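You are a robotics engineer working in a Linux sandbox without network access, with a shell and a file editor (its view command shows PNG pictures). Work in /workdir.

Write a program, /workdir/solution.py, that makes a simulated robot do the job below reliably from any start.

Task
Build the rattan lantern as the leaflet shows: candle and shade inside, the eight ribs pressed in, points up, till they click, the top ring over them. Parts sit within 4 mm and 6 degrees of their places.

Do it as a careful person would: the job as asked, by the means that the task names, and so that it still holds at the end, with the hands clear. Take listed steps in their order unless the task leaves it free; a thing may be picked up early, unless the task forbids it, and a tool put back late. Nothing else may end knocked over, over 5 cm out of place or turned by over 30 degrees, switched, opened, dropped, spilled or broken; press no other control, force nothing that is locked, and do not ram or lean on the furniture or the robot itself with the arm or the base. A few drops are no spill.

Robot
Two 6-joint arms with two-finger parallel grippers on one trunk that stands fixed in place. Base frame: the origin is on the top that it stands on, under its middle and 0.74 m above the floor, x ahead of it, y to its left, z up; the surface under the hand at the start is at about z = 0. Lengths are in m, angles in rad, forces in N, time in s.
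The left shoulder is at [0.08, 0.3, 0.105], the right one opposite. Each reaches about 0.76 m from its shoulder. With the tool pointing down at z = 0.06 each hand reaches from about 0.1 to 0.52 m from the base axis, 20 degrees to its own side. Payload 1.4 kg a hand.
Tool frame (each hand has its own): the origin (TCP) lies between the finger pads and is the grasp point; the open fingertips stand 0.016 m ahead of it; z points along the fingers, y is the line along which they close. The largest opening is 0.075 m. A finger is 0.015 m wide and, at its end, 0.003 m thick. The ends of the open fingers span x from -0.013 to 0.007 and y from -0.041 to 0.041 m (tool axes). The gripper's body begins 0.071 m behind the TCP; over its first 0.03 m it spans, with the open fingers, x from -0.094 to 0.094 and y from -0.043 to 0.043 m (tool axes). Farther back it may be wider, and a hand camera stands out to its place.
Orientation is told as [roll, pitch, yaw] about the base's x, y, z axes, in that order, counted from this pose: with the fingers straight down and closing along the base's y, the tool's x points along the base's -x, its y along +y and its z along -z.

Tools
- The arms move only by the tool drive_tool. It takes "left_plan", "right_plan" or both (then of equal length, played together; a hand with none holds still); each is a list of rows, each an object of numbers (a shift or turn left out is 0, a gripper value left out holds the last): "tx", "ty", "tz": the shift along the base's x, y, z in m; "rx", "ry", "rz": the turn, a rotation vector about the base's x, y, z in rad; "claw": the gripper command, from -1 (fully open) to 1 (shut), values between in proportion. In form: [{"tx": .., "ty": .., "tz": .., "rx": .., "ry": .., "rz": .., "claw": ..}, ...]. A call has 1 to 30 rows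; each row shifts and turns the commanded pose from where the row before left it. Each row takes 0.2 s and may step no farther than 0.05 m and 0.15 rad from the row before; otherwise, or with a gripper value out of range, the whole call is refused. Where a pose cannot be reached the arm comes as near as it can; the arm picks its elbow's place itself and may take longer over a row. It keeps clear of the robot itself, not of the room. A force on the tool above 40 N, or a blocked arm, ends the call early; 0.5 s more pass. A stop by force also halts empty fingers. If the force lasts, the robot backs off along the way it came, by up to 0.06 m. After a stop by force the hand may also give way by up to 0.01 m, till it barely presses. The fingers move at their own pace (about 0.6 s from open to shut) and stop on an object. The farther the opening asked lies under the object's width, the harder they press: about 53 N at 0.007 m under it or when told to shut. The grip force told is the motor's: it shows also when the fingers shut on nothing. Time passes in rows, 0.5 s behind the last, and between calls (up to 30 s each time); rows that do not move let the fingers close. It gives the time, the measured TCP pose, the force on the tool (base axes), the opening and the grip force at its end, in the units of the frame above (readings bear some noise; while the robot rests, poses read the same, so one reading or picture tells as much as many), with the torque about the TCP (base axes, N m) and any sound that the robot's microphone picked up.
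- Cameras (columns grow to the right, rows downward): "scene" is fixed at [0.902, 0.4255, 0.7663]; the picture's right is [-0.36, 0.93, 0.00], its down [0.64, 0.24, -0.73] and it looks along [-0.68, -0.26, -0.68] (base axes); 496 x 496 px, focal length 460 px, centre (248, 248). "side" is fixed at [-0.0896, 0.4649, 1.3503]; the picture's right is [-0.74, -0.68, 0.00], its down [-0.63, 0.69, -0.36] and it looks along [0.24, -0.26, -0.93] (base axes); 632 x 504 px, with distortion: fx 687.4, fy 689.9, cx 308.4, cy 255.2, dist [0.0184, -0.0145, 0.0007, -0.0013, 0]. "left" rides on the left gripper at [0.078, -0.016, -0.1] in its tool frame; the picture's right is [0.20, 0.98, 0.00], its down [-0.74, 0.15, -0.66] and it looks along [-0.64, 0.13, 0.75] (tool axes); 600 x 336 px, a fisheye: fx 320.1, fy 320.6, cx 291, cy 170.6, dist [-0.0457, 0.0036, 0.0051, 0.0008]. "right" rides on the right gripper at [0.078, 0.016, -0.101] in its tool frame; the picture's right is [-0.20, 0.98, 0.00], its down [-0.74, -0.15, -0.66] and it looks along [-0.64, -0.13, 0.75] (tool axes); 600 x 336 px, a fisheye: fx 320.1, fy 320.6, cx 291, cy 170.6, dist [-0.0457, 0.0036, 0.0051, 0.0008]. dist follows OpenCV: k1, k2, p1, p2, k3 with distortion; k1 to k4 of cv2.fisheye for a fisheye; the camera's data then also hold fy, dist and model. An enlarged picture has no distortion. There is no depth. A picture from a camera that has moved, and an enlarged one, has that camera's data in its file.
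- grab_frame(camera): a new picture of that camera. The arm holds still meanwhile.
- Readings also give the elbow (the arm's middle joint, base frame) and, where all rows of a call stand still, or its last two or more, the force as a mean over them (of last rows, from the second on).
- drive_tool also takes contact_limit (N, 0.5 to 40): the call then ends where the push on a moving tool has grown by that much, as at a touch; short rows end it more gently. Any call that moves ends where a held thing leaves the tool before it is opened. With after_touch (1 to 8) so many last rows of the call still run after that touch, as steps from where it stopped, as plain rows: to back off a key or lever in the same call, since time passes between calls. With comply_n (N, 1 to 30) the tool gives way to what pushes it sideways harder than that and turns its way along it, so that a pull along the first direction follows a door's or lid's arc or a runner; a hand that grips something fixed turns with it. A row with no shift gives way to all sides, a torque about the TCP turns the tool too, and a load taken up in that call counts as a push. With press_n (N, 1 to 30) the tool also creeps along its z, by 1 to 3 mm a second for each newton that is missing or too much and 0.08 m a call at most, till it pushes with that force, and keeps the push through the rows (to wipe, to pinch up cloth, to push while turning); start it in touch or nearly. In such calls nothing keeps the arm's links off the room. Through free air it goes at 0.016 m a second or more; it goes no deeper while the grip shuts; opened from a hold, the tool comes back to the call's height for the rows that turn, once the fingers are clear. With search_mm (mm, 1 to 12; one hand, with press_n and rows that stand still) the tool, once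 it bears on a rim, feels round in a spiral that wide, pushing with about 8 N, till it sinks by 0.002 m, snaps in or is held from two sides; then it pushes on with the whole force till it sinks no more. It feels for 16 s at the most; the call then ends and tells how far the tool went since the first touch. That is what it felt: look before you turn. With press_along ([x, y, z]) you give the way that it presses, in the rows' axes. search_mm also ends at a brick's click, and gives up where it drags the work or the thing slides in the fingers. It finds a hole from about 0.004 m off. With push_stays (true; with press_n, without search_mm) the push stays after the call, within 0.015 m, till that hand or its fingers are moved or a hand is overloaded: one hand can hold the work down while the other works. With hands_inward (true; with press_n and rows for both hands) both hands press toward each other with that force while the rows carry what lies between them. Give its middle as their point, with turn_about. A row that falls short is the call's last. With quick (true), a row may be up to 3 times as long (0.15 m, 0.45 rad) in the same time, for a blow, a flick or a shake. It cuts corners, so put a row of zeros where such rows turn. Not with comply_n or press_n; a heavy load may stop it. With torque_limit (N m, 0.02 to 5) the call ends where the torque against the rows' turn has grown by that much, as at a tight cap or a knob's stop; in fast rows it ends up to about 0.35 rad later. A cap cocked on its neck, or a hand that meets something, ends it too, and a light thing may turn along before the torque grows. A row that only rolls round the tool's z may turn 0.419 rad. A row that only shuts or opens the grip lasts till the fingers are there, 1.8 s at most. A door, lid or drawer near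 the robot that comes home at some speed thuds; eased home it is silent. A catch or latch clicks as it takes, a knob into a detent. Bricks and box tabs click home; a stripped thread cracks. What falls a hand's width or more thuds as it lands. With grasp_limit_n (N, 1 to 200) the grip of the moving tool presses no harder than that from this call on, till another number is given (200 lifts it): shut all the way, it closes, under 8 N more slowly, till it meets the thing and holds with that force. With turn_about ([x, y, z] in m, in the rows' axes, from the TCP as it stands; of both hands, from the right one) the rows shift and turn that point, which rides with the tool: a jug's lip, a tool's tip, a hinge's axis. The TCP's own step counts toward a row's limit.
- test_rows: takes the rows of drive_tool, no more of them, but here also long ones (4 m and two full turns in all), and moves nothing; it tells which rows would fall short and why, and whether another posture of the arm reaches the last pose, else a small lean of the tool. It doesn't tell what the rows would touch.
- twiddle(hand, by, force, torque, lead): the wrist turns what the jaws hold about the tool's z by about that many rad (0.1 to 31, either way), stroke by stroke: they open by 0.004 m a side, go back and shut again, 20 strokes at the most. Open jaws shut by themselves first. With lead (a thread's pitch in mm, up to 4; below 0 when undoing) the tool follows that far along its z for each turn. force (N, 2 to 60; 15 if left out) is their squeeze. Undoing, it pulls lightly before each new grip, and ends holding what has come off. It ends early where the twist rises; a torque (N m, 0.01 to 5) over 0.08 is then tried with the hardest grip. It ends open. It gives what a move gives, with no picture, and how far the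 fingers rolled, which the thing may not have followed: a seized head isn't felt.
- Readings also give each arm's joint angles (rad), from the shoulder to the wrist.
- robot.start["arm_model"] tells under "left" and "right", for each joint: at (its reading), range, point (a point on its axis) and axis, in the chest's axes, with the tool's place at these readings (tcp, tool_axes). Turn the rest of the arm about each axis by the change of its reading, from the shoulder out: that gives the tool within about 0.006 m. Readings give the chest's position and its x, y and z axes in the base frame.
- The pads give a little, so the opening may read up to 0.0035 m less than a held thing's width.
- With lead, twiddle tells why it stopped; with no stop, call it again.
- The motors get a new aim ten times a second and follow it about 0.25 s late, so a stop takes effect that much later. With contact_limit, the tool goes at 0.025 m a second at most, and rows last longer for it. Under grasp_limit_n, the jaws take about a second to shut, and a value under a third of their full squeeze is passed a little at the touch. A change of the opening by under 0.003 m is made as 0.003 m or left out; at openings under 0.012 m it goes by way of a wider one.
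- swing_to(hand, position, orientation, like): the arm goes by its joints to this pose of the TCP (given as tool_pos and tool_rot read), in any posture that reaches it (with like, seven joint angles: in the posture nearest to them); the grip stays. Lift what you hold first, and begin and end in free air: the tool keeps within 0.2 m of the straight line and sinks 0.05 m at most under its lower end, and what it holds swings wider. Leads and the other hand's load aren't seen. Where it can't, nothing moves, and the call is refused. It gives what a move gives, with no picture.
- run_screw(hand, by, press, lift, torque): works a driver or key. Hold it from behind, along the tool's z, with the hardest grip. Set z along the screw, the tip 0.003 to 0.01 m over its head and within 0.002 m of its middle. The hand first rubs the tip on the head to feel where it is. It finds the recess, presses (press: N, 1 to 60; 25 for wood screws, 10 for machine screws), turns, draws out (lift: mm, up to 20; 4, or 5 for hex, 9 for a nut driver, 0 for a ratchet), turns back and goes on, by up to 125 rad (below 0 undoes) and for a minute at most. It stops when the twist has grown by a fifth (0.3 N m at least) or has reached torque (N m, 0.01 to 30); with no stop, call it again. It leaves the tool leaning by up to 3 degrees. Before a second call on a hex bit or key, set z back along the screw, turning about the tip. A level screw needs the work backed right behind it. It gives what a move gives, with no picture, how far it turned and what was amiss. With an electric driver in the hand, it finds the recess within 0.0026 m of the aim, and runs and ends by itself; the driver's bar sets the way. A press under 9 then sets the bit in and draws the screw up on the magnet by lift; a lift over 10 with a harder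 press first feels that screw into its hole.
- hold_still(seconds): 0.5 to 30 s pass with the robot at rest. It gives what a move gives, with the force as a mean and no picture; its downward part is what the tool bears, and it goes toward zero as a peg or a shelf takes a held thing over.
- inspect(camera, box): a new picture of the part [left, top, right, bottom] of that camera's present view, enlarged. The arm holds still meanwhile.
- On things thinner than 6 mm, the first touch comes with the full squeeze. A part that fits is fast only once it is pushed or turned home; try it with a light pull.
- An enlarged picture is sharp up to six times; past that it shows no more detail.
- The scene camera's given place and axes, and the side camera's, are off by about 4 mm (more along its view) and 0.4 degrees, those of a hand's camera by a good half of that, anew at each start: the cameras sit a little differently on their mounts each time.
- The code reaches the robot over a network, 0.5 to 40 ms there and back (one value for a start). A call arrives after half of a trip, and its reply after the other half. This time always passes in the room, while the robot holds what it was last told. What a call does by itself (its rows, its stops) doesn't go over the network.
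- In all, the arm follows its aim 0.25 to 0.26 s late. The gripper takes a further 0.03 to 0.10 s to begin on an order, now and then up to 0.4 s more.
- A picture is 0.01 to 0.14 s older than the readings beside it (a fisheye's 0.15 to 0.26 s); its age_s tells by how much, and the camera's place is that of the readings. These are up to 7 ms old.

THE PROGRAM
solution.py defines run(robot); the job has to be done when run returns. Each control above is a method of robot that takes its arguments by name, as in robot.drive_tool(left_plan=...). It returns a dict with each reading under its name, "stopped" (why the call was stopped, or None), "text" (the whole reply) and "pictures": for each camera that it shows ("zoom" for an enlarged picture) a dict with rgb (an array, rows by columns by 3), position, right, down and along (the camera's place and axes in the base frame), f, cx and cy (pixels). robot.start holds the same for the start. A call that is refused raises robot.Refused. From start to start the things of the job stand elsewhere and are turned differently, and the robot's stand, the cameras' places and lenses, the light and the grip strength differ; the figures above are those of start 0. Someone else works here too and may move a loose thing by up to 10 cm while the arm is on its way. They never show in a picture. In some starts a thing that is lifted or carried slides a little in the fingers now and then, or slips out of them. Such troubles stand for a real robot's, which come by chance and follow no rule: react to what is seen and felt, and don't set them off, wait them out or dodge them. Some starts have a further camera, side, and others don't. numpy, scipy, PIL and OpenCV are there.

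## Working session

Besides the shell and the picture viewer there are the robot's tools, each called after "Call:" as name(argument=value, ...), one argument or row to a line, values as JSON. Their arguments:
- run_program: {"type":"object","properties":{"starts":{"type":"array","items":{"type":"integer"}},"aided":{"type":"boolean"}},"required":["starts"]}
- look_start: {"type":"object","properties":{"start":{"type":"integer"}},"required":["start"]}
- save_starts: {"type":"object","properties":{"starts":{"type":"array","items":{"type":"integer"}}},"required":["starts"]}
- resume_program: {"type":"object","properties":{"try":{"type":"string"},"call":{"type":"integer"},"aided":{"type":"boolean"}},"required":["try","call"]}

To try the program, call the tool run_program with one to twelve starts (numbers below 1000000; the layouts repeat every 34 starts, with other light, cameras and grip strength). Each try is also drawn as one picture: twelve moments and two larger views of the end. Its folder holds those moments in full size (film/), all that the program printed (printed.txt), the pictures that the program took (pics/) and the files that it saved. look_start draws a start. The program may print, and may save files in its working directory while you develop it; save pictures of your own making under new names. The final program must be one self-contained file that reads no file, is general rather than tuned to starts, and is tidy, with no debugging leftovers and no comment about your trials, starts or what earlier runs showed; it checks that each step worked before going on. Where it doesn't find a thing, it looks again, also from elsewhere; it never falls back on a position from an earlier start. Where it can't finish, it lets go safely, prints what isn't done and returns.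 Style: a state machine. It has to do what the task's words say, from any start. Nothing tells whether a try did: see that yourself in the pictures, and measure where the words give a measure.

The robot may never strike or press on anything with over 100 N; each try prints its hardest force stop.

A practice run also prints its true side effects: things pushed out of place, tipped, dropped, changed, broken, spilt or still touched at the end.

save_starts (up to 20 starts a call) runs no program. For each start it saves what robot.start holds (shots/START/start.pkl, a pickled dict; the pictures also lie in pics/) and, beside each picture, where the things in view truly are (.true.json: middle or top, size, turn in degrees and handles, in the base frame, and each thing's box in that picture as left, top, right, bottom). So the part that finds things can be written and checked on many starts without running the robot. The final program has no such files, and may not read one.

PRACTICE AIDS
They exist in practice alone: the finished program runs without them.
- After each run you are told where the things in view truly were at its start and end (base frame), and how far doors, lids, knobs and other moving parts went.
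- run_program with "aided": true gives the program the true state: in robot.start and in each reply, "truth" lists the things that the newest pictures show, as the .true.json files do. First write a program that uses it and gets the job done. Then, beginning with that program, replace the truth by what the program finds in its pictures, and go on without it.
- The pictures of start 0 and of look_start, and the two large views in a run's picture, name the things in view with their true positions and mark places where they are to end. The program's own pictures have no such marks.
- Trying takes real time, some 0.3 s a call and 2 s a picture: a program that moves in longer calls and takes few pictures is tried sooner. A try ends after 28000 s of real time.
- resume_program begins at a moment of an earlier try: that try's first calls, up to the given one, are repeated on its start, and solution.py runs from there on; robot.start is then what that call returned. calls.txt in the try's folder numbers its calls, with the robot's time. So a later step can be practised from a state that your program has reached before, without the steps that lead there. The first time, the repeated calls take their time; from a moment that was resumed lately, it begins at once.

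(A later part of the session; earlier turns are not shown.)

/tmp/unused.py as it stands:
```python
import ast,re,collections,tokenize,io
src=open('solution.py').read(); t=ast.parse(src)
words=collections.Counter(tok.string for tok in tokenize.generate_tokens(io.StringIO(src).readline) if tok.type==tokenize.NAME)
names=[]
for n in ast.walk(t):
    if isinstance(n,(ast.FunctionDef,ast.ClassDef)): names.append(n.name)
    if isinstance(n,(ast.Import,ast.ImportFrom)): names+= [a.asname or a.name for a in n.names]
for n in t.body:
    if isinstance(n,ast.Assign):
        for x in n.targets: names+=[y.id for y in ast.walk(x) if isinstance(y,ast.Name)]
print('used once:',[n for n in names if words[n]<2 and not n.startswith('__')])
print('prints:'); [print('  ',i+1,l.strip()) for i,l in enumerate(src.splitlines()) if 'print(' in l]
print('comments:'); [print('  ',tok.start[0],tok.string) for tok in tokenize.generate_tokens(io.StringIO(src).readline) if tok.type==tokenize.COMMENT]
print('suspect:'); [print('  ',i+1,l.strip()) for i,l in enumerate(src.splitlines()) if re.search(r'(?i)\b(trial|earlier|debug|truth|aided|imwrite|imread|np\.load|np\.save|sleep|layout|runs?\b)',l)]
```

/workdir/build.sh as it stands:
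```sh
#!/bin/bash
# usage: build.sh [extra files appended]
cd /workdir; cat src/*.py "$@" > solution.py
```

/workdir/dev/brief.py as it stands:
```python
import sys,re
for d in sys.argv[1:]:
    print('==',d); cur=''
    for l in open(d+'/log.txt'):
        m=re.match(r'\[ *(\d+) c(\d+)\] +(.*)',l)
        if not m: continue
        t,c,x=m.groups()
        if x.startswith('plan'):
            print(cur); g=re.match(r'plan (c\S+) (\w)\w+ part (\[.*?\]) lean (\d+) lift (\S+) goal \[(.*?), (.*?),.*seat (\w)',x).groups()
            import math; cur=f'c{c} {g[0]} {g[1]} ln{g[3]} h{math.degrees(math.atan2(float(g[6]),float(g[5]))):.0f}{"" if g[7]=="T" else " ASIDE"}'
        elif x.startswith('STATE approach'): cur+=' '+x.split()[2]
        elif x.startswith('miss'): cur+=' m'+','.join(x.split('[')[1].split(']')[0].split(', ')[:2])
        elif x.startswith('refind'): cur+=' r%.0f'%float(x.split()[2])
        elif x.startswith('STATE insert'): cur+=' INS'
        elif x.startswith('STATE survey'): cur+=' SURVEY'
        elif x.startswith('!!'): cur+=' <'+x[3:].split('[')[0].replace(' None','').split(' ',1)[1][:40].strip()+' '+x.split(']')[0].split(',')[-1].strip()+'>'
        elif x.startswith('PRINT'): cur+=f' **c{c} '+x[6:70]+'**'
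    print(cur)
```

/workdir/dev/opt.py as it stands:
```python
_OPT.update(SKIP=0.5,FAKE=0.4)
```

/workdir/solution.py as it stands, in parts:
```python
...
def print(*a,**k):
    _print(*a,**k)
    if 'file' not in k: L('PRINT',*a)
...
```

Call:
run_program(
  starts=[3401,3408,3412,3418,3426,3429,5104,5120],
)

```text
start 3401: the program ran to its end; ended at 998 s after 960 calls; force stops 0; side effects: none; picture: runs/054_start3401/film.png
truly, at the start (base frame, m): battery candle middle [0.138, 0.184, 0.022], turned -89.0 degrees; woven shade middle [0.244, 0.495, 0.062], turned 10.0 degrees; top ring middle [0.395, 0.345, 0.017], turned -90.0 degrees; cane rib middle [0.285, -0.04, 0.084], turned -90.0 degrees; cane rib middle [0.285, -0.095, 0.084], turned -90.0 degrees; cane rib middle [0.285, -0.15, 0.084], turned -90.0 degrees; cane rib middle [0.285, -0.205, 0.084], turned -90.0 degrees; cane rib middle [0.37, -0.04, 0.084], turned -90.0 degrees; cane rib middle [0.37, -0.095, 0.084], turned -90.0 degrees; cane rib middle [0.37, -0.15, 0.084], turned -90.0 degrees; cane rib middle [0.37, -0.205, 0.084], turned -90.0 degrees; lantern base middle [0.32, 0.15, 0.024], turned -90.0 degrees; lantern work board middle [0.34, 0.15, 0.018], turned -90.0 degrees; leaflet middle [0.595, 0.138, 0.133], turned -90.0 degrees; teal work t-shirt middle [0.466, 0.698, 0.046], its own corners (two of the hem, then the upper outer ends) [[0.509, 0.797, 0.002], [0.49, 0.765, 0.002], [0.426, 0.795, 0.031], [0.44, 0.794, 0.004]], the middle of its top edge [0.445, 0.64, 0.079], 12% lying open
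truly, at the end (base frame, m): battery candle middle [0.323, 0.15, 0.069], turned 128.0 degrees; woven shade middle [0.324, 0.15, 0.084], turned -73.0 degrees; top ring middle [0.323, 0.151, 0.144], turned -135.0 degrees; cane rib middle [0.379, 0.15, 0.092], turned -30.0 degrees; cane rib middle [0.362, 0.11, 0.092], turned -71.0 degrees; cane rib middle [0.322, 0.093, 0.092], turned -101.0 degrees; cane rib middle [0.282, 0.11, 0.092], turned -40.0 degrees; cane rib middle [0.265, 0.151, 0.092], turned -39.0 degrees; cane rib middle [0.363, 0.19, 0.092], turned -72.0 degrees; cane rib middle [0.322, 0.207, 0.092], turned -15.0 degrees; cane rib middle [0.282, 0.191, 0.092], turned -10.0 degrees; lantern base middle [0.322, 0.15, 0.024], turned -90.0 degrees; lantern work board middle [0.34, 0.15, 0.018], turned -90.0 degrees; teal work t-shirt middle [0.466, 0.698, 0.046], its own corners (two of the hem, then the upper outer ends) [[0.509, 0.797, 0.002], [0.49, 0.765, 0.002], [0.426, 0.795, 0.031], [0.44, 0.794, 0.004]], the middle of its top edge [0.445, 0.64, 0.079], 12% lying open
The candle is laid down, to be taken anew.
grasp: the left arm stopped in row 10 (left hand): the held thing left the tool; the commanded pose is now the measured one
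SKIP
check: the rib is 1 mm off
SKIP
A rib's click is missing.
SKIP
A rib's click is missing.
SKIP
A rib's click is missing.
SKIP
A rib's click is missing.
SKIP
check: the rib is 1 mm off
All parts are in their places; 8 of 8 ribs were heard to click.
1125 s, 960 calls

start 3408: the program ran to its end; ended at 835 s after 831 calls; force stops 0; side effects: none; picture: runs/054_start3408/film.png
truly, at the start (base frame, m): battery candle middle [0.133, 0.441, 0.022], turned 89.0 degrees; woven shade middle [0.31, 0.485, 0.062], turned -90.0 degrees; top ring middle [0.368, 0.326, 0.017], turned 171.0 degrees; cane rib middle [0.285, -0.04, 0.084], turned -90.0 degrees; cane rib middle [0.285, -0.095, 0.084], turned -90.0 degrees; cane rib middle [0.285, -0.15, 0.084], turned -90.0 degrees; cane rib middle [0.285, -0.205, 0.084], turned -90.0 degrees; cane rib middle [0.37, -0.04, 0.084], turned -90.0 degrees; cane rib middle [0.37, -0.095, 0.084], turned -90.0 degrees; cane rib middle [0.37, -0.15, 0.084], turned -90.0 degrees; cane rib middle [0.37, -0.205, 0.084], turned -90.0 degrees; lantern base middle [0.32, 0.15, 0.024], turned -90.0 degrees; lantern work board middle [0.34, 0.15, 0.018], turned -90.0 degrees; leaflet middle [0.613, 0.094, 0.133], turned -92.0 degrees; teal work t-shirt middle [0.466, 0.698, 0.046], its own corners (two of the hem, then the upper outer ends) [[0.509, 0.797, 0.002], [0.49, 0.765, 0.002], [0.426, 0.795, 0.031], [0.44, 0.794, 0.004]], the middle of its top edge [0.445, 0.64, 0.079], 12% lying open
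truly, at the end (base frame, m): battery candle middle [0.323, 0.15, 0.069], turned -87.0 degrees; woven shade middle [0.324, 0.149, 0.084], turned -159.0 degrees; top ring middle [0.323, 0.15, 0.144], turned 135.0 degrees; cane rib middle [0.362, 0.109, 0.092], turned -71.0 degrees; cane rib middle [0.265, 0.15, 0.092], turned -30.0 degrees; cane rib middle [0.322, 0.093, 0.092], turned -101.0 degrees; cane rib middle [0.281, 0.11, 0.092], turned -51.0 degrees; cane rib middle [0.379, 0.15, 0.092], turned -37.0 degrees; cane rib middle [0.282, 0.19, 0.092], turned -23.0 degrees; cane rib middle [0.362, 0.19, 0.092], turned -71.0 degrees; cane rib middle [0.322, 0.207, 0.092], turned -11.0 degrees; lantern base middle [0.322, 0.15, 0.024], turned -90.0 degrees; lantern work board middle [0.34, 0.15, 0.018], turned -90.0 degrees; teal work t-shirt middle [0.466, 0.698, 0.046], its own corners (two of the hem, then the upper outer ends) [[0.509, 0.797, 0.002], [0.49, 0.765, 0.002], [0.426, 0.795, 0.031], [0.44, 0.794, 0.004]], the middle of its top edge [0.445, 0.64, 0.079], 12% lying open
The candle is laid down, to be taken anew.
SKIP
A rib's click is missing.
SKIP
A rib's click is missing.
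SKIP
A rib's click is missing.
All parts are in their places; 8 of 8 ribs were heard to click.
995 s, 831 calls

start 3412: the program ran to its end; ended at 1136 s after 1088 calls; force stops 0; side effects: none; picture: runs/054_start3412/film.png
truly, at the start (base frame, m): battery candle middle [0.159, -0.01, 0.038], turned 82.0 degrees; woven shade middle [0.21, 0.191, 0.062], turned -20.0 degrees; top ring middle [0.365, 0.117, 0.017], turned -97.0 degrees; cane rib middle [0.285, -0.34, 0.084], turned -90.0 degrees; cane rib middle [0.285, -0.395, 0.084], turned -90.0 degrees; cane rib middle [0.285, -0.45, 0.084], turned -90.0 degrees; cane rib middle [0.285, -0.505, 0.084], turned -90.0 degrees; cane rib middle [0.37, -0.34, 0.084], turned -90.0 degrees; cane rib middle [0.37, -0.395, 0.084], turned -90.0 degrees; cane rib middle [0.37, -0.45, 0.084], turned -90.0 degrees; cane rib middle [0.37, -0.505, 0.084], turned -90.0 degrees; teal work t-shirt middle [0.466, 0.398, 0.046], its own corners (two of the hem, then the upper outer ends) [[0.509, 0.497, 0.002], [0.49, 0.465, 0.002], [0.426, 0.495, 0.031], [0.44, 0.494, 0.004]], the middle of its top edge [0.445, 0.34, 0.079], 12% lying open; lantern work board middle [0.34, -0.15, 0.018], turned -90.0 degrees; lantern base middle [0.32, -0.15, 0.024], turned -90.0 degrees
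truly, at the end (base frame, m): battery candle middle [0.322, -0.15, 0.069], turned 93.0 degrees; woven shade middle [0.322, -0.151, 0.084], turned -86.0 degrees; top ring middle [0.323, -0.151, 0.144], turned -90.0 degrees; cane rib middle [0.322, -0.207, 0.092], turned -100.0 degrees; cane rib middle [0.265, -0.15, 0.092], turned -49.0 degrees; cane rib middle [0.281, -0.191, 0.092], turned 11.0 degrees; cane rib middle [0.322, -0.093, 0.092], turned 31.0 degrees; cane rib middle [0.281, -0.11, 0.092], turned 10.0 degrees; cane rib middle [0.362, -0.191, 0.092], turned -108.0 degrees; cane rib middle [0.379, -0.15, 0.092], turned -53.0 degrees; cane rib middle [0.362, -0.11, 0.092], turned -39.0 degrees; teal work t-shirt middle [0.466, 0.398, 0.046], its own corners (two of the hem, then the upper outer ends) [[0.509, 0.497, 0.002], [0.49, 0.465, 0.002], [0.426, 0.495, 0.031], [0.44, 0.494, 0.004]], the middle of its top edge [0.445, 0.34, 0.079], 12% lying open; lantern work board middle [0.34, -0.15, 0.018], turned -90.0 degrees; lantern base middle [0.322, -0.15, 0.024], turned -90.0 degrees
SKIP
A rib's click is missing.
SKIP
A rib's click is missing.
SKIP
A rib's click is missing.
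grasp: the right arm stopped in row 7 (right hand): the held thing left the tool; the commanded pose is now the measured one
SKIP
A rib's click is missing.
FAKE
A rib's click is missing.
A rib's click is missing.
A rib's click is missing.
A rib's click is missing.
carry: the left arm stopped in row 4 (left hand): the held thing left the tool; the commanded pose is now the measured one
approach: the ring is not where it was seen
All parts are in their places; 7 of 8 ribs were heard to click.
1197 s, 1088 calls

start 3418: the program ran to its end; ended at 817 s after 794 calls; force stops 0; side effects: none; picture: runs/054_start3418/film.png
truly, at the start (base frame, m): battery candle middle [0.161, 0.235, 0.038], turned 81.0 degrees; woven shade middle [0.267, 0.58, 0.059], turned -143.0 degrees; top ring middle [0.395, 0.345, 0.017], turned -90.0 degrees; cane rib middle [0.285, -0.04, 0.084], turned -90.0 degrees; cane rib middle [0.285, -0.095, 0.084], turned -90.0 degrees; cane rib middle [0.285, -0.15, 0.084], turned -90.0 degrees; cane rib middle [0.285, -0.205, 0.084], turned -90.0 degrees; cane rib middle [0.37, -0.04, 0.084], turned -90.0 degrees; cane rib middle [0.37, -0.095, 0.084], turned -90.0 degrees; cane rib middle [0.37, -0.15, 0.084], turned -90.0 degrees; cane rib middle [0.37, -0.205, 0.084], turned -90.0 degrees; lantern base middle [0.32, 0.15, 0.024], turned -90.0 degrees; lantern work board middle [0.34, 0.15, 0.018], turned -90.0 degrees; leaflet middle [0.62, 0.138, 0.133], turned -94.0 degrees; teal work t-shirt middle [0.466, 0.698, 0.046], its own corners (two of the hem, then the upper outer ends) [[0.509, 0.797, 0.002], [0.49, 0.765, 0.002], [0.426, 0.795, 0.031], [0.44, 0.794, 0.004]], the middle of its top edge [0.445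, 0.64, 0.079], 12% lying open
truly, at the end (base frame, m): battery candle middle [0.323, 0.151, 0.069], turned 41.0 degrees; woven shade middle [0.324, 0.15, 0.084], turned 137.0 degrees; top ring middle [0.322, 0.15, 0.144], turned -134.0 degrees; cane rib middle [0.379, 0.151, 0.092], turned -30.0 degrees; cane rib middle [0.362, 0.11, 0.092], turned -70.0 degrees; cane rib middle [0.322, 0.093, 0.092], turned -100.0 degrees; cane rib middle [0.282, 0.11, 0.092], turned -50.0 degrees; cane rib middle [0.265, 0.15, 0.092], turned -39.0 degrees; cane rib middle [0.281, 0.19, 0.092], turned -17.0 degrees; cane rib middle [0.362, 0.191, 0.092], turned -58.0 degrees; cane rib middle [0.321, 0.207, 0.092], turned -18.0 degrees; lantern base middle [0.322, 0.15, 0.024], turned -90.0 degrees; lantern work board middle [0.34, 0.15, 0.018], turned -90.0 degrees; teal work t-shirt middle [0.466, 0.698, 0.046], its own corners (two of the hem, then the upper outer ends) [[0.509, 0.797, 0.002], [0.49, 0.765, 0.002], [0.426, 0.795, 0.031], [0.44, 0.794, 0.004]], the middle of its top edge [0.445, 0.64, 0.079], 12% lying open
SKIP
A rib's click is missing.
SKIP
A rib's click is missing.
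SKIP
A rib's click is missing.
SKIP
check: the rib is 1 mm off
All parts are in their places; 8 of 8 ribs were heard to click.
950 s, 794 calls

start 3426: the program ran to its end; ended at 1076 s after 1048 calls; force stops 0; side effects: none; picture: runs/054_start3426/film.png
truly, at the start (base frame, m): battery candle middle [0.201, 0.37, 0.047], turned -73.0 degrees; woven shade middle [0.201, 0.554, 0.062], turned -142.0 degrees; top ring middle [0.335, 0.319, 0.017], turned -179.0 degrees; cane rib middle [0.235, -0.04, 0.084], turned -90.0 degrees; cane rib middle [0.235, -0.095, 0.084], turned -90.0 degrees; cane rib middle [0.235, -0.15, 0.084], turned -90.0 degrees; cane rib middle [0.235, -0.205, 0.084], turned -90.0 degrees; cane rib middle [0.32, -0.04, 0.084], turned -90.0 degrees; cane rib middle [0.32, -0.095, 0.084], turned -90.0 degrees; cane rib middle [0.32, -0.15, 0.084], turned -90.0 degrees; cane rib middle [0.32, -0.205, 0.084], turned -90.0 degrees; lantern base middle [0.27, 0.15, 0.024], turned -90.0 degrees; lantern work board middle [0.29, 0.15, 0.018], turned -90.0 degrees; leaflet middle [0.587, 0.127, 0.133], turned -90.0 degrees; teal work t-shirt middle [0.416, 0.698, 0.046], its own corners (two of the hem, then the upper outer ends) [[0.459, 0.797, 0.002], [0.44, 0.765, 0.002], [0.376, 0.795, 0.031], [0.39, 0.794, 0.004]], the middle of its top edge [0.395, 0.64, 0.079], 12% lying open
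truly, at the end (base frame, m): battery candle middle [0.27, 0.152, 0.069], turned -168.0 degrees; woven shade middle [0.27, 0.15, 0.084], turned 130.0 degrees; top ring middle [0.27, 0.151, 0.144], turned 132.0 degrees; cane rib middle [0.308, 0.109, 0.092], turned -74.0 degrees; cane rib middle [0.267, 0.095, 0.092], turned -102.0 degrees; cane rib middle [0.227, 0.113, 0.092], turned -59.0 degrees; cane rib middle [0.213, 0.155, 0.092], turned -22.0 degrees; cane rib middle [0.327, 0.148, 0.092], turned -39.0 degrees; cane rib middle [0.231, 0.194, 0.092], turned -23.0 degrees; cane rib middle [0.273, 0.208, 0.092], turned -19.0 degrees; cane rib middle [0.312, 0.19, 0.092], turned -56.0 degrees; lantern base middle [0.27, 0.152, 0.024], turned -93.0 degrees; teal work t-shirt middle [0.416, 0.698, 0.046], its own corners (two of the hem, then the upper outer ends) [[0.459, 0.797, 0.002], [0.44, 0.765, 0.002], [0.376, 0.795, 0.031], [0.39, 0.794, 0.004]], the middle of its top edge [0.395, 0.64, 0.079], 12% lying open; lantern work board middle [0.29, 0.15, 0.018], turned -90.0 degrees
SKIP
check: the rib is 1 mm off
SKIP
check: the rib is 1 mm off
SKIP
A rib's click is missing.
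FAKE
A rib's click is missing.
A rib's click is missing.
A rib's click is missing.
A rib's click is missing.
A rib's click is missing.
A rib's click is missing.
A rib's click is missing.
All parts are in their places; 7 of 8 ribs were heard to click.
1160 s, 1048 calls

start 3429: the program ran to its end; ended at 937 s after 841 calls; force stops 0; side effects: none; picture: runs/054_start3429/film.png
truly, at the start (base frame, m): battery candle middle [0.165, 0.227, 0.042], turned -140.0 degrees; woven shade middle [0.207, 0.362, 0.062], turned -121.0 degrees; top ring middle [0.394, 0.29, 0.017], turned -178.0 degrees; cane rib middle [0.285, -0.14, 0.084], turned -90.0 degrees; cane rib middle [0.285, -0.195, 0.084], turned -90.0 degrees; cane rib middle [0.279, -0.257, 0.083], turned -34.0 degrees; cane rib middle [0.292, -0.312, 0.083], turned -102.0 degrees; cane rib middle [0.37, -0.14, 0.084], turned -90.0 degrees; cane rib middle [0.37, -0.195, 0.084], turned -90.0 degrees; cane rib middle [0.37, -0.25, 0.084], turned -90.0 degrees; cane rib middle [0.37, -0.305, 0.084], turned -90.0 degrees; lantern base middle [0.32, 0.05, 0.024], turned -90.0 degrees; teal work t-shirt middle [0.466, 0.598, 0.046], its own corners (two of the hem, then the upper outer ends) [[0.509, 0.697, 0.002], [0.49, 0.665, 0.002], [0.426, 0.695, 0.031], [0.44, 0.694, 0.004]], the middle of its top edge [0.445, 0.54, 0.079], 12% lying open; lantern work board middle [0.34, 0.05, 0.018], turned -90.0 degrees; leaflet middle [0.603, -0.007, 0.133], turned -92.0 degrees
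truly, at the end (base frame, m): battery candle middle [0.323, 0.05, 0.069], turned 119.0 degrees; woven shade middle [0.324, 0.049, 0.084], turned 147.0 degrees; top ring middle [0.322, 0.05, 0.144], turned 135.0 degrees; cane rib middle [0.379, 0.049, 0.092], turned -31.0 degrees; cane rib middle [0.362, 0.009, 0.092], turned -60.0 degrees; cane rib middle [0.322, -0.007, 0.092], turned -24.0 degrees; cane rib middle [0.282, 0.01, 0.092], turned -33.0 degrees; cane rib middle [0.282, 0.09, 0.092], turned -79.0 degrees; cane rib middle [0.363, 0.09, 0.092], turned -60.0 degrees; cane rib middle [0.265, 0.05, 0.092], turned -80.0 degrees; cane rib middle [0.322, 0.107, 0.092], turned 0.0 degrees; teal work t-shirt middle [0.466, 0.598, 0.046], its own corners (two of the hem, then the upper outer ends) [[0.509, 0.697, 0.002], [0.49, 0.665, 0.002], [0.426, 0.695, 0.031], [0.44, 0.694, 0.004]], the middle of its top edge [0.445, 0.54, 0.079], 12% lying open; lantern base middle [0.322, 0.05, 0.024], turned -90.0 degrees
SKIP
A rib's click is missing.
SKIP
A rib's click is missing.
SKIP
A rib's click is missing.
SKIP
A rib's click is missing.
SKIP
A rib's click is missing.
All parts are in their places; 8 of 8 ribs were heard to click.
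1050 s, 841 calls

start 5104: the program ran to its end; ended at 1167 s after 1199 calls; force stops 0; side effects: none; picture: runs/054_start5104/film.png
truly, at the start (base frame, m): battery candle middle [0.223, 0.351, 0.047], turned 127.0 degrees; woven shade middle [0.23, 0.499, 0.062], turned 135.0 degrees; top ring middle [0.395, 0.345, 0.017], turned -90.0 degrees; cane rib middle [0.285, -0.04, 0.084], turned -90.0 degrees; cane rib middle [0.285, -0.095, 0.084], turned -90.0 degrees; cane rib middle [0.285, -0.15, 0.084], turned -90.0 degrees; cane rib middle [0.285, -0.205, 0.084], turned -90.0 degrees; cane rib middle [0.37, -0.04, 0.084], turned -90.0 degrees; cane rib middle [0.37, -0.095, 0.084], turned -90.0 degrees; cane rib middle [0.37, -0.15, 0.084], turned -90.0 degrees; cane rib middle [0.37, -0.205, 0.084], turned -90.0 degrees; lantern base middle [0.32, 0.15, 0.024], turned -90.0 degrees; leaflet middle [0.626, 0.242, 0.133], turned -86.0 degrees; lantern work board middle [0.34, 0.15, 0.018], turned -90.0 degrees; teal work t-shirt middle [0.466, 0.698, 0.046], its own corners (two of the hem, then the upper outer ends) [[0.509, 0.797, 0.002], [0.49, 0.765, 0.002], [0.426, 0.795, 0.031], [0.44, 0.794, 0.004]], the middle of its top edge [0.445, 0.64, 0.079], 12% lying open; small brown carton front bottom flap middle [0.141, 0.35, -0.219], turned to 0.0 degrees (shut 90.0, open 0.0)
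truly, at the end (base frame, m): battery candle middle [0.32, 0.151, 0.069], turned 48.0 degrees; woven shade middle [0.321, 0.151, 0.084], turned 57.0 degrees; top ring middle [0.32, 0.152, 0.144], turned -136.0 degrees; cane rib middle [0.359, 0.11, 0.092], turned -71.0 degrees; cane rib middle [0.263, 0.153, 0.092], turned -28.0 degrees; cane rib middle [0.319, 0.094, 0.092], turned -103.0 degrees; cane rib middle [0.279, 0.112, 0.092], turned -42.0 degrees; cane rib middle [0.377, 0.15, 0.092], turned -35.0 degrees; cane rib middle [0.281, 0.193, 0.092], turned -19.0 degrees; cane rib middle [0.322, 0.208, 0.092], turned -14.0 degrees; cane rib middle [0.361, 0.191, 0.092], turned -60.0 degrees; lantern base middle [0.32, 0.151, 0.024], turned -91.0 degrees; lantern work board middle [0.34, 0.15, 0.018], turned -90.0 degrees; teal work t-shirt middle [0.466, 0.698, 0.046], its own corners (two of the hem, then the upper outer ends) [[0.509, 0.797, 0.002], [0.49, 0.765, 0.002], [0.426, 0.795, 0.031], [0.44, 0.794, 0.004]], the middle of its top edge [0.445, 0.64, 0.079], 12% lying open; leaflet middle [0.626, 0.242, 0.133], turned -86.0 degrees
truly, parts that move: small brown carton front bottom flap turns from 90 (shut) to 0 (open) degrees: 0 at the start, 0 to 0 on the way, 0 at the end
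SKIP
A rib's click is missing.
SKIP
A rib's click is missing.
SKIP
check: the rib is 1 mm off
SKIP
A rib's click is missing.
FAKE
A rib's click is missing.
A rib's click is missing.
A rib's click is missing.
A rib's click is missing.
A rib's click is missing.
All parts are in their places; 7 of 8 ribs were heard to click.
1281 s, 1199 calls

start 5120: the program ran to its end; ended at 1030 s after 1012 calls; force stops 0; side effects: none; picture: runs/054_start5120/film.png
truly, at the start (base frame, m): battery candle middle [0.216, 0.38, 0.047], turned 0.0 degrees; woven shade middle [0.262, 0.509, 0.062], turned 27.0 degrees; top ring middle [0.395, 0.345, 0.017], turned -90.0 degrees; cane rib middle [0.285, -0.04, 0.084], turned -90.0 degrees; cane rib middle [0.285, -0.095, 0.084], turned -90.0 degrees; cane rib middle [0.285, -0.15, 0.084], turned -90.0 degrees; cane rib middle [0.285, -0.205, 0.084], turned -90.0 degrees; cane rib middle [0.37, -0.04, 0.084], turned -90.0 degrees; cane rib middle [0.37, -0.095, 0.084], turned -90.0 degrees; cane rib middle [0.37, -0.15, 0.084], turned -90.0 degrees; cane rib middle [0.37, -0.205, 0.084], turned -90.0 degrees; lantern base middle [0.32, 0.15, 0.024], turned -90.0 degrees; leaflet middle [0.616, 0.245, 0.133], turned -90.0 degrees; lantern work board middle [0.34, 0.15, 0.018], turned -90.0 degrees; teal work t-shirt middle [0.466, 0.698, 0.046], its own corners (two of the hem, then the upper outer ends) [[0.509, 0.797, 0.002], [0.49, 0.765, 0.002], [0.426, 0.795, 0.031], [0.44, 0.794, 0.004]], the middle of its top edge [0.445, 0.64, 0.079], 12% lying open
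truly, at the end (base frame, m): battery candle middle [0.321, 0.15, 0.069], turned -92.0 degrees; woven shade middle [0.323, 0.152, 0.084], turned -70.0 degrees; top ring middle [0.321, 0.152, 0.144], turned -137.0 degrees; cane rib middle [0.36, 0.11, 0.092], turned -74.0 degrees; cane rib middle [0.264, 0.153, 0.092], turned -30.0 degrees; cane rib middle [0.319, 0.094, 0.092], turned -102.0 degrees; cane rib middle [0.279, 0.112, 0.093], turned -58.0 degrees; cane rib middle [0.378, 0.149, 0.092], turned -38.0 degrees; cane rib middle [0.362, 0.19, 0.092], turned -72.0 degrees; cane rib middle [0.322, 0.208, 0.092], turned -20.0 degrees; cane rib middle [0.282, 0.193, 0.092], turned -12.0 degrees; lantern base middle [0.321, 0.151, 0.024], turned -92.0 degrees; lantern work board middle [0.34, 0.15, 0.018], turned -90.0 degrees; teal work t-shirt middle [0.466, 0.698, 0.046], its own corners (two of the hem, then the upper outer ends) [[0.509, 0.797, 0.002], [0.49, 0.765, 0.002], [0.426, 0.795, 0.031], [0.44, 0.794, 0.004]], the middle of its top edge [0.445, 0.64, 0.079], 12% lying open; leaflet middle [0.616, 0.245, 0.133], turned -90.0 degrees
SKIP
A rib's click is missing.
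SKIP
A rib's click is missing.
SKIP
A rib's click is missing.
SKIP
FAKE
A rib's click is missing.
A rib's click is missing.
A rib's click is missing.
A rib's click is missing.
A rib's click is missing.
SKIP
All parts are in their places; 6 of 8 ribs were heard to click.
1136 s, 1012 calls
```

```bash
cd /workdir && python dev/brief.py runs/054_start5120 | tail -13 | cut -c1-260; python dev/brief.py runs/054_start3412 | tail -12 | cut -c1-260
```

```text
c440 c8.1 r ln66 h135 rib r4 r4 r2 r1 <snap 17.6>
c467 c1.1 l ln52 h-45 rib r6 r6 r3 r1 m-4.5,2.0 m-2.6,1.6 m-0.2,1.3 INS m0.8,-2.0 m-0.6,1.6 <snap 14.6>
c530 c1.9 l ln45 h-180 rib r5 r4 r5 r2 m-0.4,0.5 m-2.2,0.2 m0.1,-0.2 INS **c572 SKIP** **c580 A rib's click is missing.**
c580 c8.1 l ln55 h-180 rib r4 r0 r5 r0 <snap 19.5>
c607 c1.6 l ln52 h-90 rib r8 r7 r4 r4 r1 m-2.6,-0.8 m-1.5,-0.0 m-0.2,-0.1 INS **c652 SKIP** **c660 A rib's click is missing.**
c660 c7.8 r ln55 h-90 rib r2 r2 r1 r1 <snap 15.0>
c687 c1.9 r ln45 h-135 rib r5 r3 r3 r2 m-3.4,-2.9 m-2.1,-0.5 m0.8,-0.2 INS **c725 SKIP** **c733 FAKE** **c733 A rib's click is missing.** **c733 A rib's click is missing.**
c733 c7.2 l ln45 h-45 rib r5 r4 r3 r5 **c773 A rib's click is missing.**
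c773 c7.4 l ln38 h0 rib r3 r3 r3 r1 **c815 A rib's click is missing.**
c815 c8.7 r ln52 h45 rib r2 r3 r2 r1 <pop 1.6> <snap 9.6> **c855 A rib's click is missing.**
c855 c8.7 r ln52 h90 rib r6 r2 r0 r2
c893 c7.0 r ln55 h-135 rib r7 r3 r3 r1 m-2.5,0.0 m-1.2,0.8 m-1.2,0.8 m1.0,0.5 m-0.0,-0.8 INS **c941 SKIP**
c949 c0.9 l ln30 h0 ring r2 r1 r3 r2 m-4.8,1.5 m-3.4,1.6 m-1.0,-0.0 INS **c1012 All parts are in their places; 6 of 8 ribs were heard to click.** **c1012 1136 s, 1012 calls**
c575 c1.6 r ln38 h90 rib r8 r4 r3 r3 m2.3,0.0 m0.3,-0.9 INS <snap 13.7>
c621 c1.9 r ln45 h180 rib r4 r4 r4 r1 <stopped in row 7 (right hand): the held -2.0> **c638 grasp: the right arm stopped in row 7 (right hand): the held thi** SURVEY
c661 c2.1 r ln52 h180 rib r5 r4 r3 r1 m-0.6,-0.4 m0.4,-0.6 INS **c695 SKIP** **c704 A rib's click is missing.**
c704 c7.7 r ln55 h180 rib r3 r8 r2 r2 r1 <snap 15.4>
c732 c1.9 r ln38 h-135 rib r6 r3 r3 r1 m-0.5,-1.2 m-0.3,1.2 INS <snap 11.9> **c778 FAKE** **c778 A rib's click is missing.**
c778 c8.2 r ln38 h-135 rib r4 r2 r4 r2 **c816 A rib's click is missing.**
c816 c9.2 l ln52 h-90 rib r3 r3 r2 r0 **c856 A rib's click is missing.**
c856 c7.4 r ln38 h45 rib r3 r4 r2 r1 **c894 A rib's click is missing.**
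c894 c7.8 l ln55 h90 rib r1 r2 r2 r0
c937 c1.0 l ln40 h0 ring r7 r2 r4 r1 <stopped in row 4 (left hand): the held t -1.2> **c955 carry: the left arm stopped in row 4 (left hand): the held thing** SURVEY
c985 c1.2 r ln40 h-0 ring r7 **c992 approach: the ring is not where it was seen** SURVEY
c1022 c1.2 r ln30 h-0 ring r5 r8 r2 r3 r1 m-1.5,-1.0 m0.1,-1.5 m-0.5,-0.6 INS **c1088 All parts are in their places; 7 of 8 ribs were heard to click.** **c1088 1197 s, 1088 calls**
```

```bash
cd /workdir && ./build.sh && rm -rf /tmp/src_055 && cp -r src /tmp/src_055 && python /tmp/unused.py; awk 'length>109' solution.py; python -m pyflakes solution.py 2>&1 | head; grep -n "open(\|pickle\|truth\|/workdir\|import " solution.py; grep -n "#" solution.py | cut -c1-150; md5sum solution.py; wc -l solution.py; ls runs | grep -o "start[0-9]*" | sort -u | grep "start[6-9][0-9][0-9][0-9]"; python -c "print([(n,n%34) for n in (6801,6803,6805,6808,6809,6812,6815,6818,6819,6826,6829,6830)])"; cat /tmp/chk041.py
```

```text
used once: []
prints:
   2143 print(text)
   2478 print(f"All parts are in their places; {self.rig.clicks} of {len(HOLES)} ribs were heard to click.")
   2496 print("Not done:", ", ".join(left) or "drawing the hands back")
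comments:
   26 # ---------------------------------------------------------------- geometry
   149 # ---------------------------------------------------------------- solids
   150 # Each tells how far points lie from it, and which points it hides from an eye.
   226 # ---------------------------------------------------------------- pictures
   228 # Mixes of the logarithms of red, green and blue.
   330 # ---------------------------------------------------------------- fitting outlines
   507 # Each pose is tried with several shifts of each camera, and keeps the best of them.
   576 # ---------------------------------------------------------------- the kit
   577 # A part's pose is the middle of its underside, with z along its axis.
   731 # ---------------------------------------------------------------- finding parts
   862 # ---------------------------------------------------------------- arm model
   1054 # ---------------------------------------------------------------- driving and looking
   1060 # Balls that fill a finger (x, z, radius) and the rest of the hand (x, y, z, radius), in mm.
   1285 # A stop by force can leave the robot's own aim apart from ours; that shows only in free air.
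   1433 # ---------------------------------------------------------------- what is where, and how to move it
   1800 # ---------------------------------------------------------------- looking for and at parts
   2107 # ---------------------------------------------------------------- the job
   2147 # What is in the hand
   2279 # States
suspect:
   1570 """Ribs that stand on the board stand in a rack, which runs on to the next of them."""
   2134 def run(self, state):
   2499 def run(robot):
   2501 job.run(job.begin)
python3.13: No module named pyflakes
8:from contextlib import suppress
9:from copy import copy
10:from dataclasses import dataclass
11:from functools import cached_property
12:from itertools import product, takewhile
13:from typing import Callable
15:import cv2
16:import numpy as np
17:from scipy.sparse.csgraph import dijkstra
2442:    def reopen(self):
26:# ---------------------------------------------------------------- geometry
149:# ---------------------------------------------------------------- solids
150:# Each tells how far points lie from it, and which points it hides from an eye.
226:# ---------------------------------------------------------------- pictures
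228:# Mixes of the logarithms of red, green and blue.
330:# ---------------------------------------------------------------- fitting outlines
507:            # Each pose is tried with several shifts of each camera, and keeps the best of them.
576:# ---------------------------------------------------------------- the kit
577:# A part's pose is the middle of its underside, with z along its axis.
731:# ---------------------------------------------------------------- finding parts
862:# ---------------------------------------------------------------- arm model
1054:# ---------------------------------------------------------------- driving and looking
1060:# Balls that fill a finger (x, z, radius) and the rest of the hand (x, y, z, radius), in mm.
1285:        # A stop by force can leave the robot's own aim apart from ours; that shows only in free air.
1433:# ---------------------------------------------------------------- what is where, and how to move it
1800:# ---------------------------------------------------------------- looking for and at parts
2107:# ---------------------------------------------------------------- the job
2147:    # What is in the hand
2279:    # States
71e6657d0a8d20a8ec67e9e18277adf0  solution.py
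2501 solution.py
[(6801, 1), (6803, 3), (6805, 5), (6808, 8), (6809, 9), (6812, 12), (6815, 15), (6818, 18), (6819, 19), (6826, 26), (6829, 29), (6830, 30)]
import numpy as np, glob
from PIL import Image, ImageDraw
# end truth as printed by run 041: base xy, candle, shade, ring, ribs
D={
3401:((.321,.149),(.322,.15,.069),(.322,.148,.084),(.321,.149,.144),[(.378,.15),(.361,.109),(.264,.149),(.321,.092),(.28,.19),(.361,.19),(.32,.206),(.28,.109)],-90),
3403:((.321,.15),(.323,.15,.069),(.322,.15,.084),(.322,.15,.144),[(.362,.109),(.264,.15),(.321,.093),(.281,.109),(.378,.15),(.362,.19),(.322,.207),(.281,.19)],-90),
3408:((.322,.15),(.323,.15,.069),(.323,.151,.084),(.323,.15,.144),[(.362,.11),(.265,.15),(.322,.093),(.282,.11),(.379,.151),(.321,.207),(.362,.191),(.281,.19)],-90),
3409:((.321,.151),(.322,.151,.069),(.322,.152,.084),(.321,.151,.144),[(.361,.11),(.264,.151),(.32,.094),(.28,.111),(.378,.15),(.362,.191),(.281,.191),(.322,.208)],-91),
3412:((.321,-.15),(.322,-.15,.069),(.321,-.151,.084),(.322,-.151,.144),[(.281,-.11),(.264,-.151),(.281,-.191),(.321,-.093),(.361,-.11),(.362,-.191),(.378,-.15),(.321,-.207)],-90),
3415:((.319,.151),(.32,.151,.069),(.321,.15,.084),(.32,.152,.144),[(.376,.15),(.359,.11),(.318,.094),(.278,.111),(.262,.152),(.28,.192),(.36,.19),(.32,.208)],-91),
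3418:((.319,.149),(.32,.149,.069),(.321,.148,.084),(.319,.148,.144),[(.36,.109),(.262,.148),(.32,.092),(.28,.108),(.376,.149),(.278,.188),(.318,.206),(.359,.189)],-89),
3419:((.322,.1),(.323,.099,.069),(.322,.102,.084),(.322,.099,.144),[(.379,.1),(.362,.059),(.265,.1),(.281,.06),(.321,.043),(.281,.14),(.362,.14),(.322,.157)],-90),
3426:((.272,.15),(.273,.15,.069),(.272,.151,.084),(.272,.15,.144),[(.312,.11),(.272,.093),(.231,.109),(.215,.149),(.329,.15),(.312,.19),(.271,.207),(.231,.19)],-90),
3428:((.321,.049),(.322,.05,.069),(.323,.049,.084),(.321,.049,.144),[(.378,.05),(.362,.01),(.322,-.008),(.281,.008),(.28,.089),(.32,.106),(.264,.049),(.361,.09)],-89),
3429:((.32,.048),(.321,.048,.069),(.321,.048,.084),(.319,.048,.144),[(.377,.049),(.361,.009),(.321,-.009),(.28,.007),(.279,.088),(.319,.105),(.263,.047),(.359,.089)],-89),
3430:((.321,.15),(.322,.15,.069),(.322,.15,.084),(.322,.15,.144),[(.361,.11),(.264,.15),(.321,.093),(.281,.11),(.378,.15),(.321,.207),(.361,.191),(.281,.191)],-90)}
for k,(b,c,s,r,ribs,t) in D.items():
    b=np.array(b); a=np.radians(t+45*np.arange(8)); holes=b+.057*np.c_[np.cos(a),np.sin(a)]
    d=np.linalg.norm(np.array(ribs)[:,None]-holes,axis=2)
    print(k,'candle %.1f shade %.1f ring %.1f worst rib %.1f mm, holes filled %d'%(*[1e3*np.linalg.norm(np.array(p[:2])-b) for p in (c,s,r)],1e3*d.min(1).max(),len(set(d.argmin(1)))))
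W=400; sheet=Image.new('RGB',(4*W,3*W))
for i,k in enumerate(D):
    im=Image.open(sorted(glob.glob(f'runs/041_start{k}/film/*.png'))[-1]).convert('RGB')
    w,h=im.size; im=im.crop((int(.15*w),int(.15*h),int(.85*w),int(.85*h))).resize((W,W),Image.LANCZOS)
    ImageDraw.Draw(im).text((5,5),str(k),fill='yellow'); sheet.paste(im,((i%4)*W,(i//4)*W))
sheet.save('/tmp/ends041.png')
```

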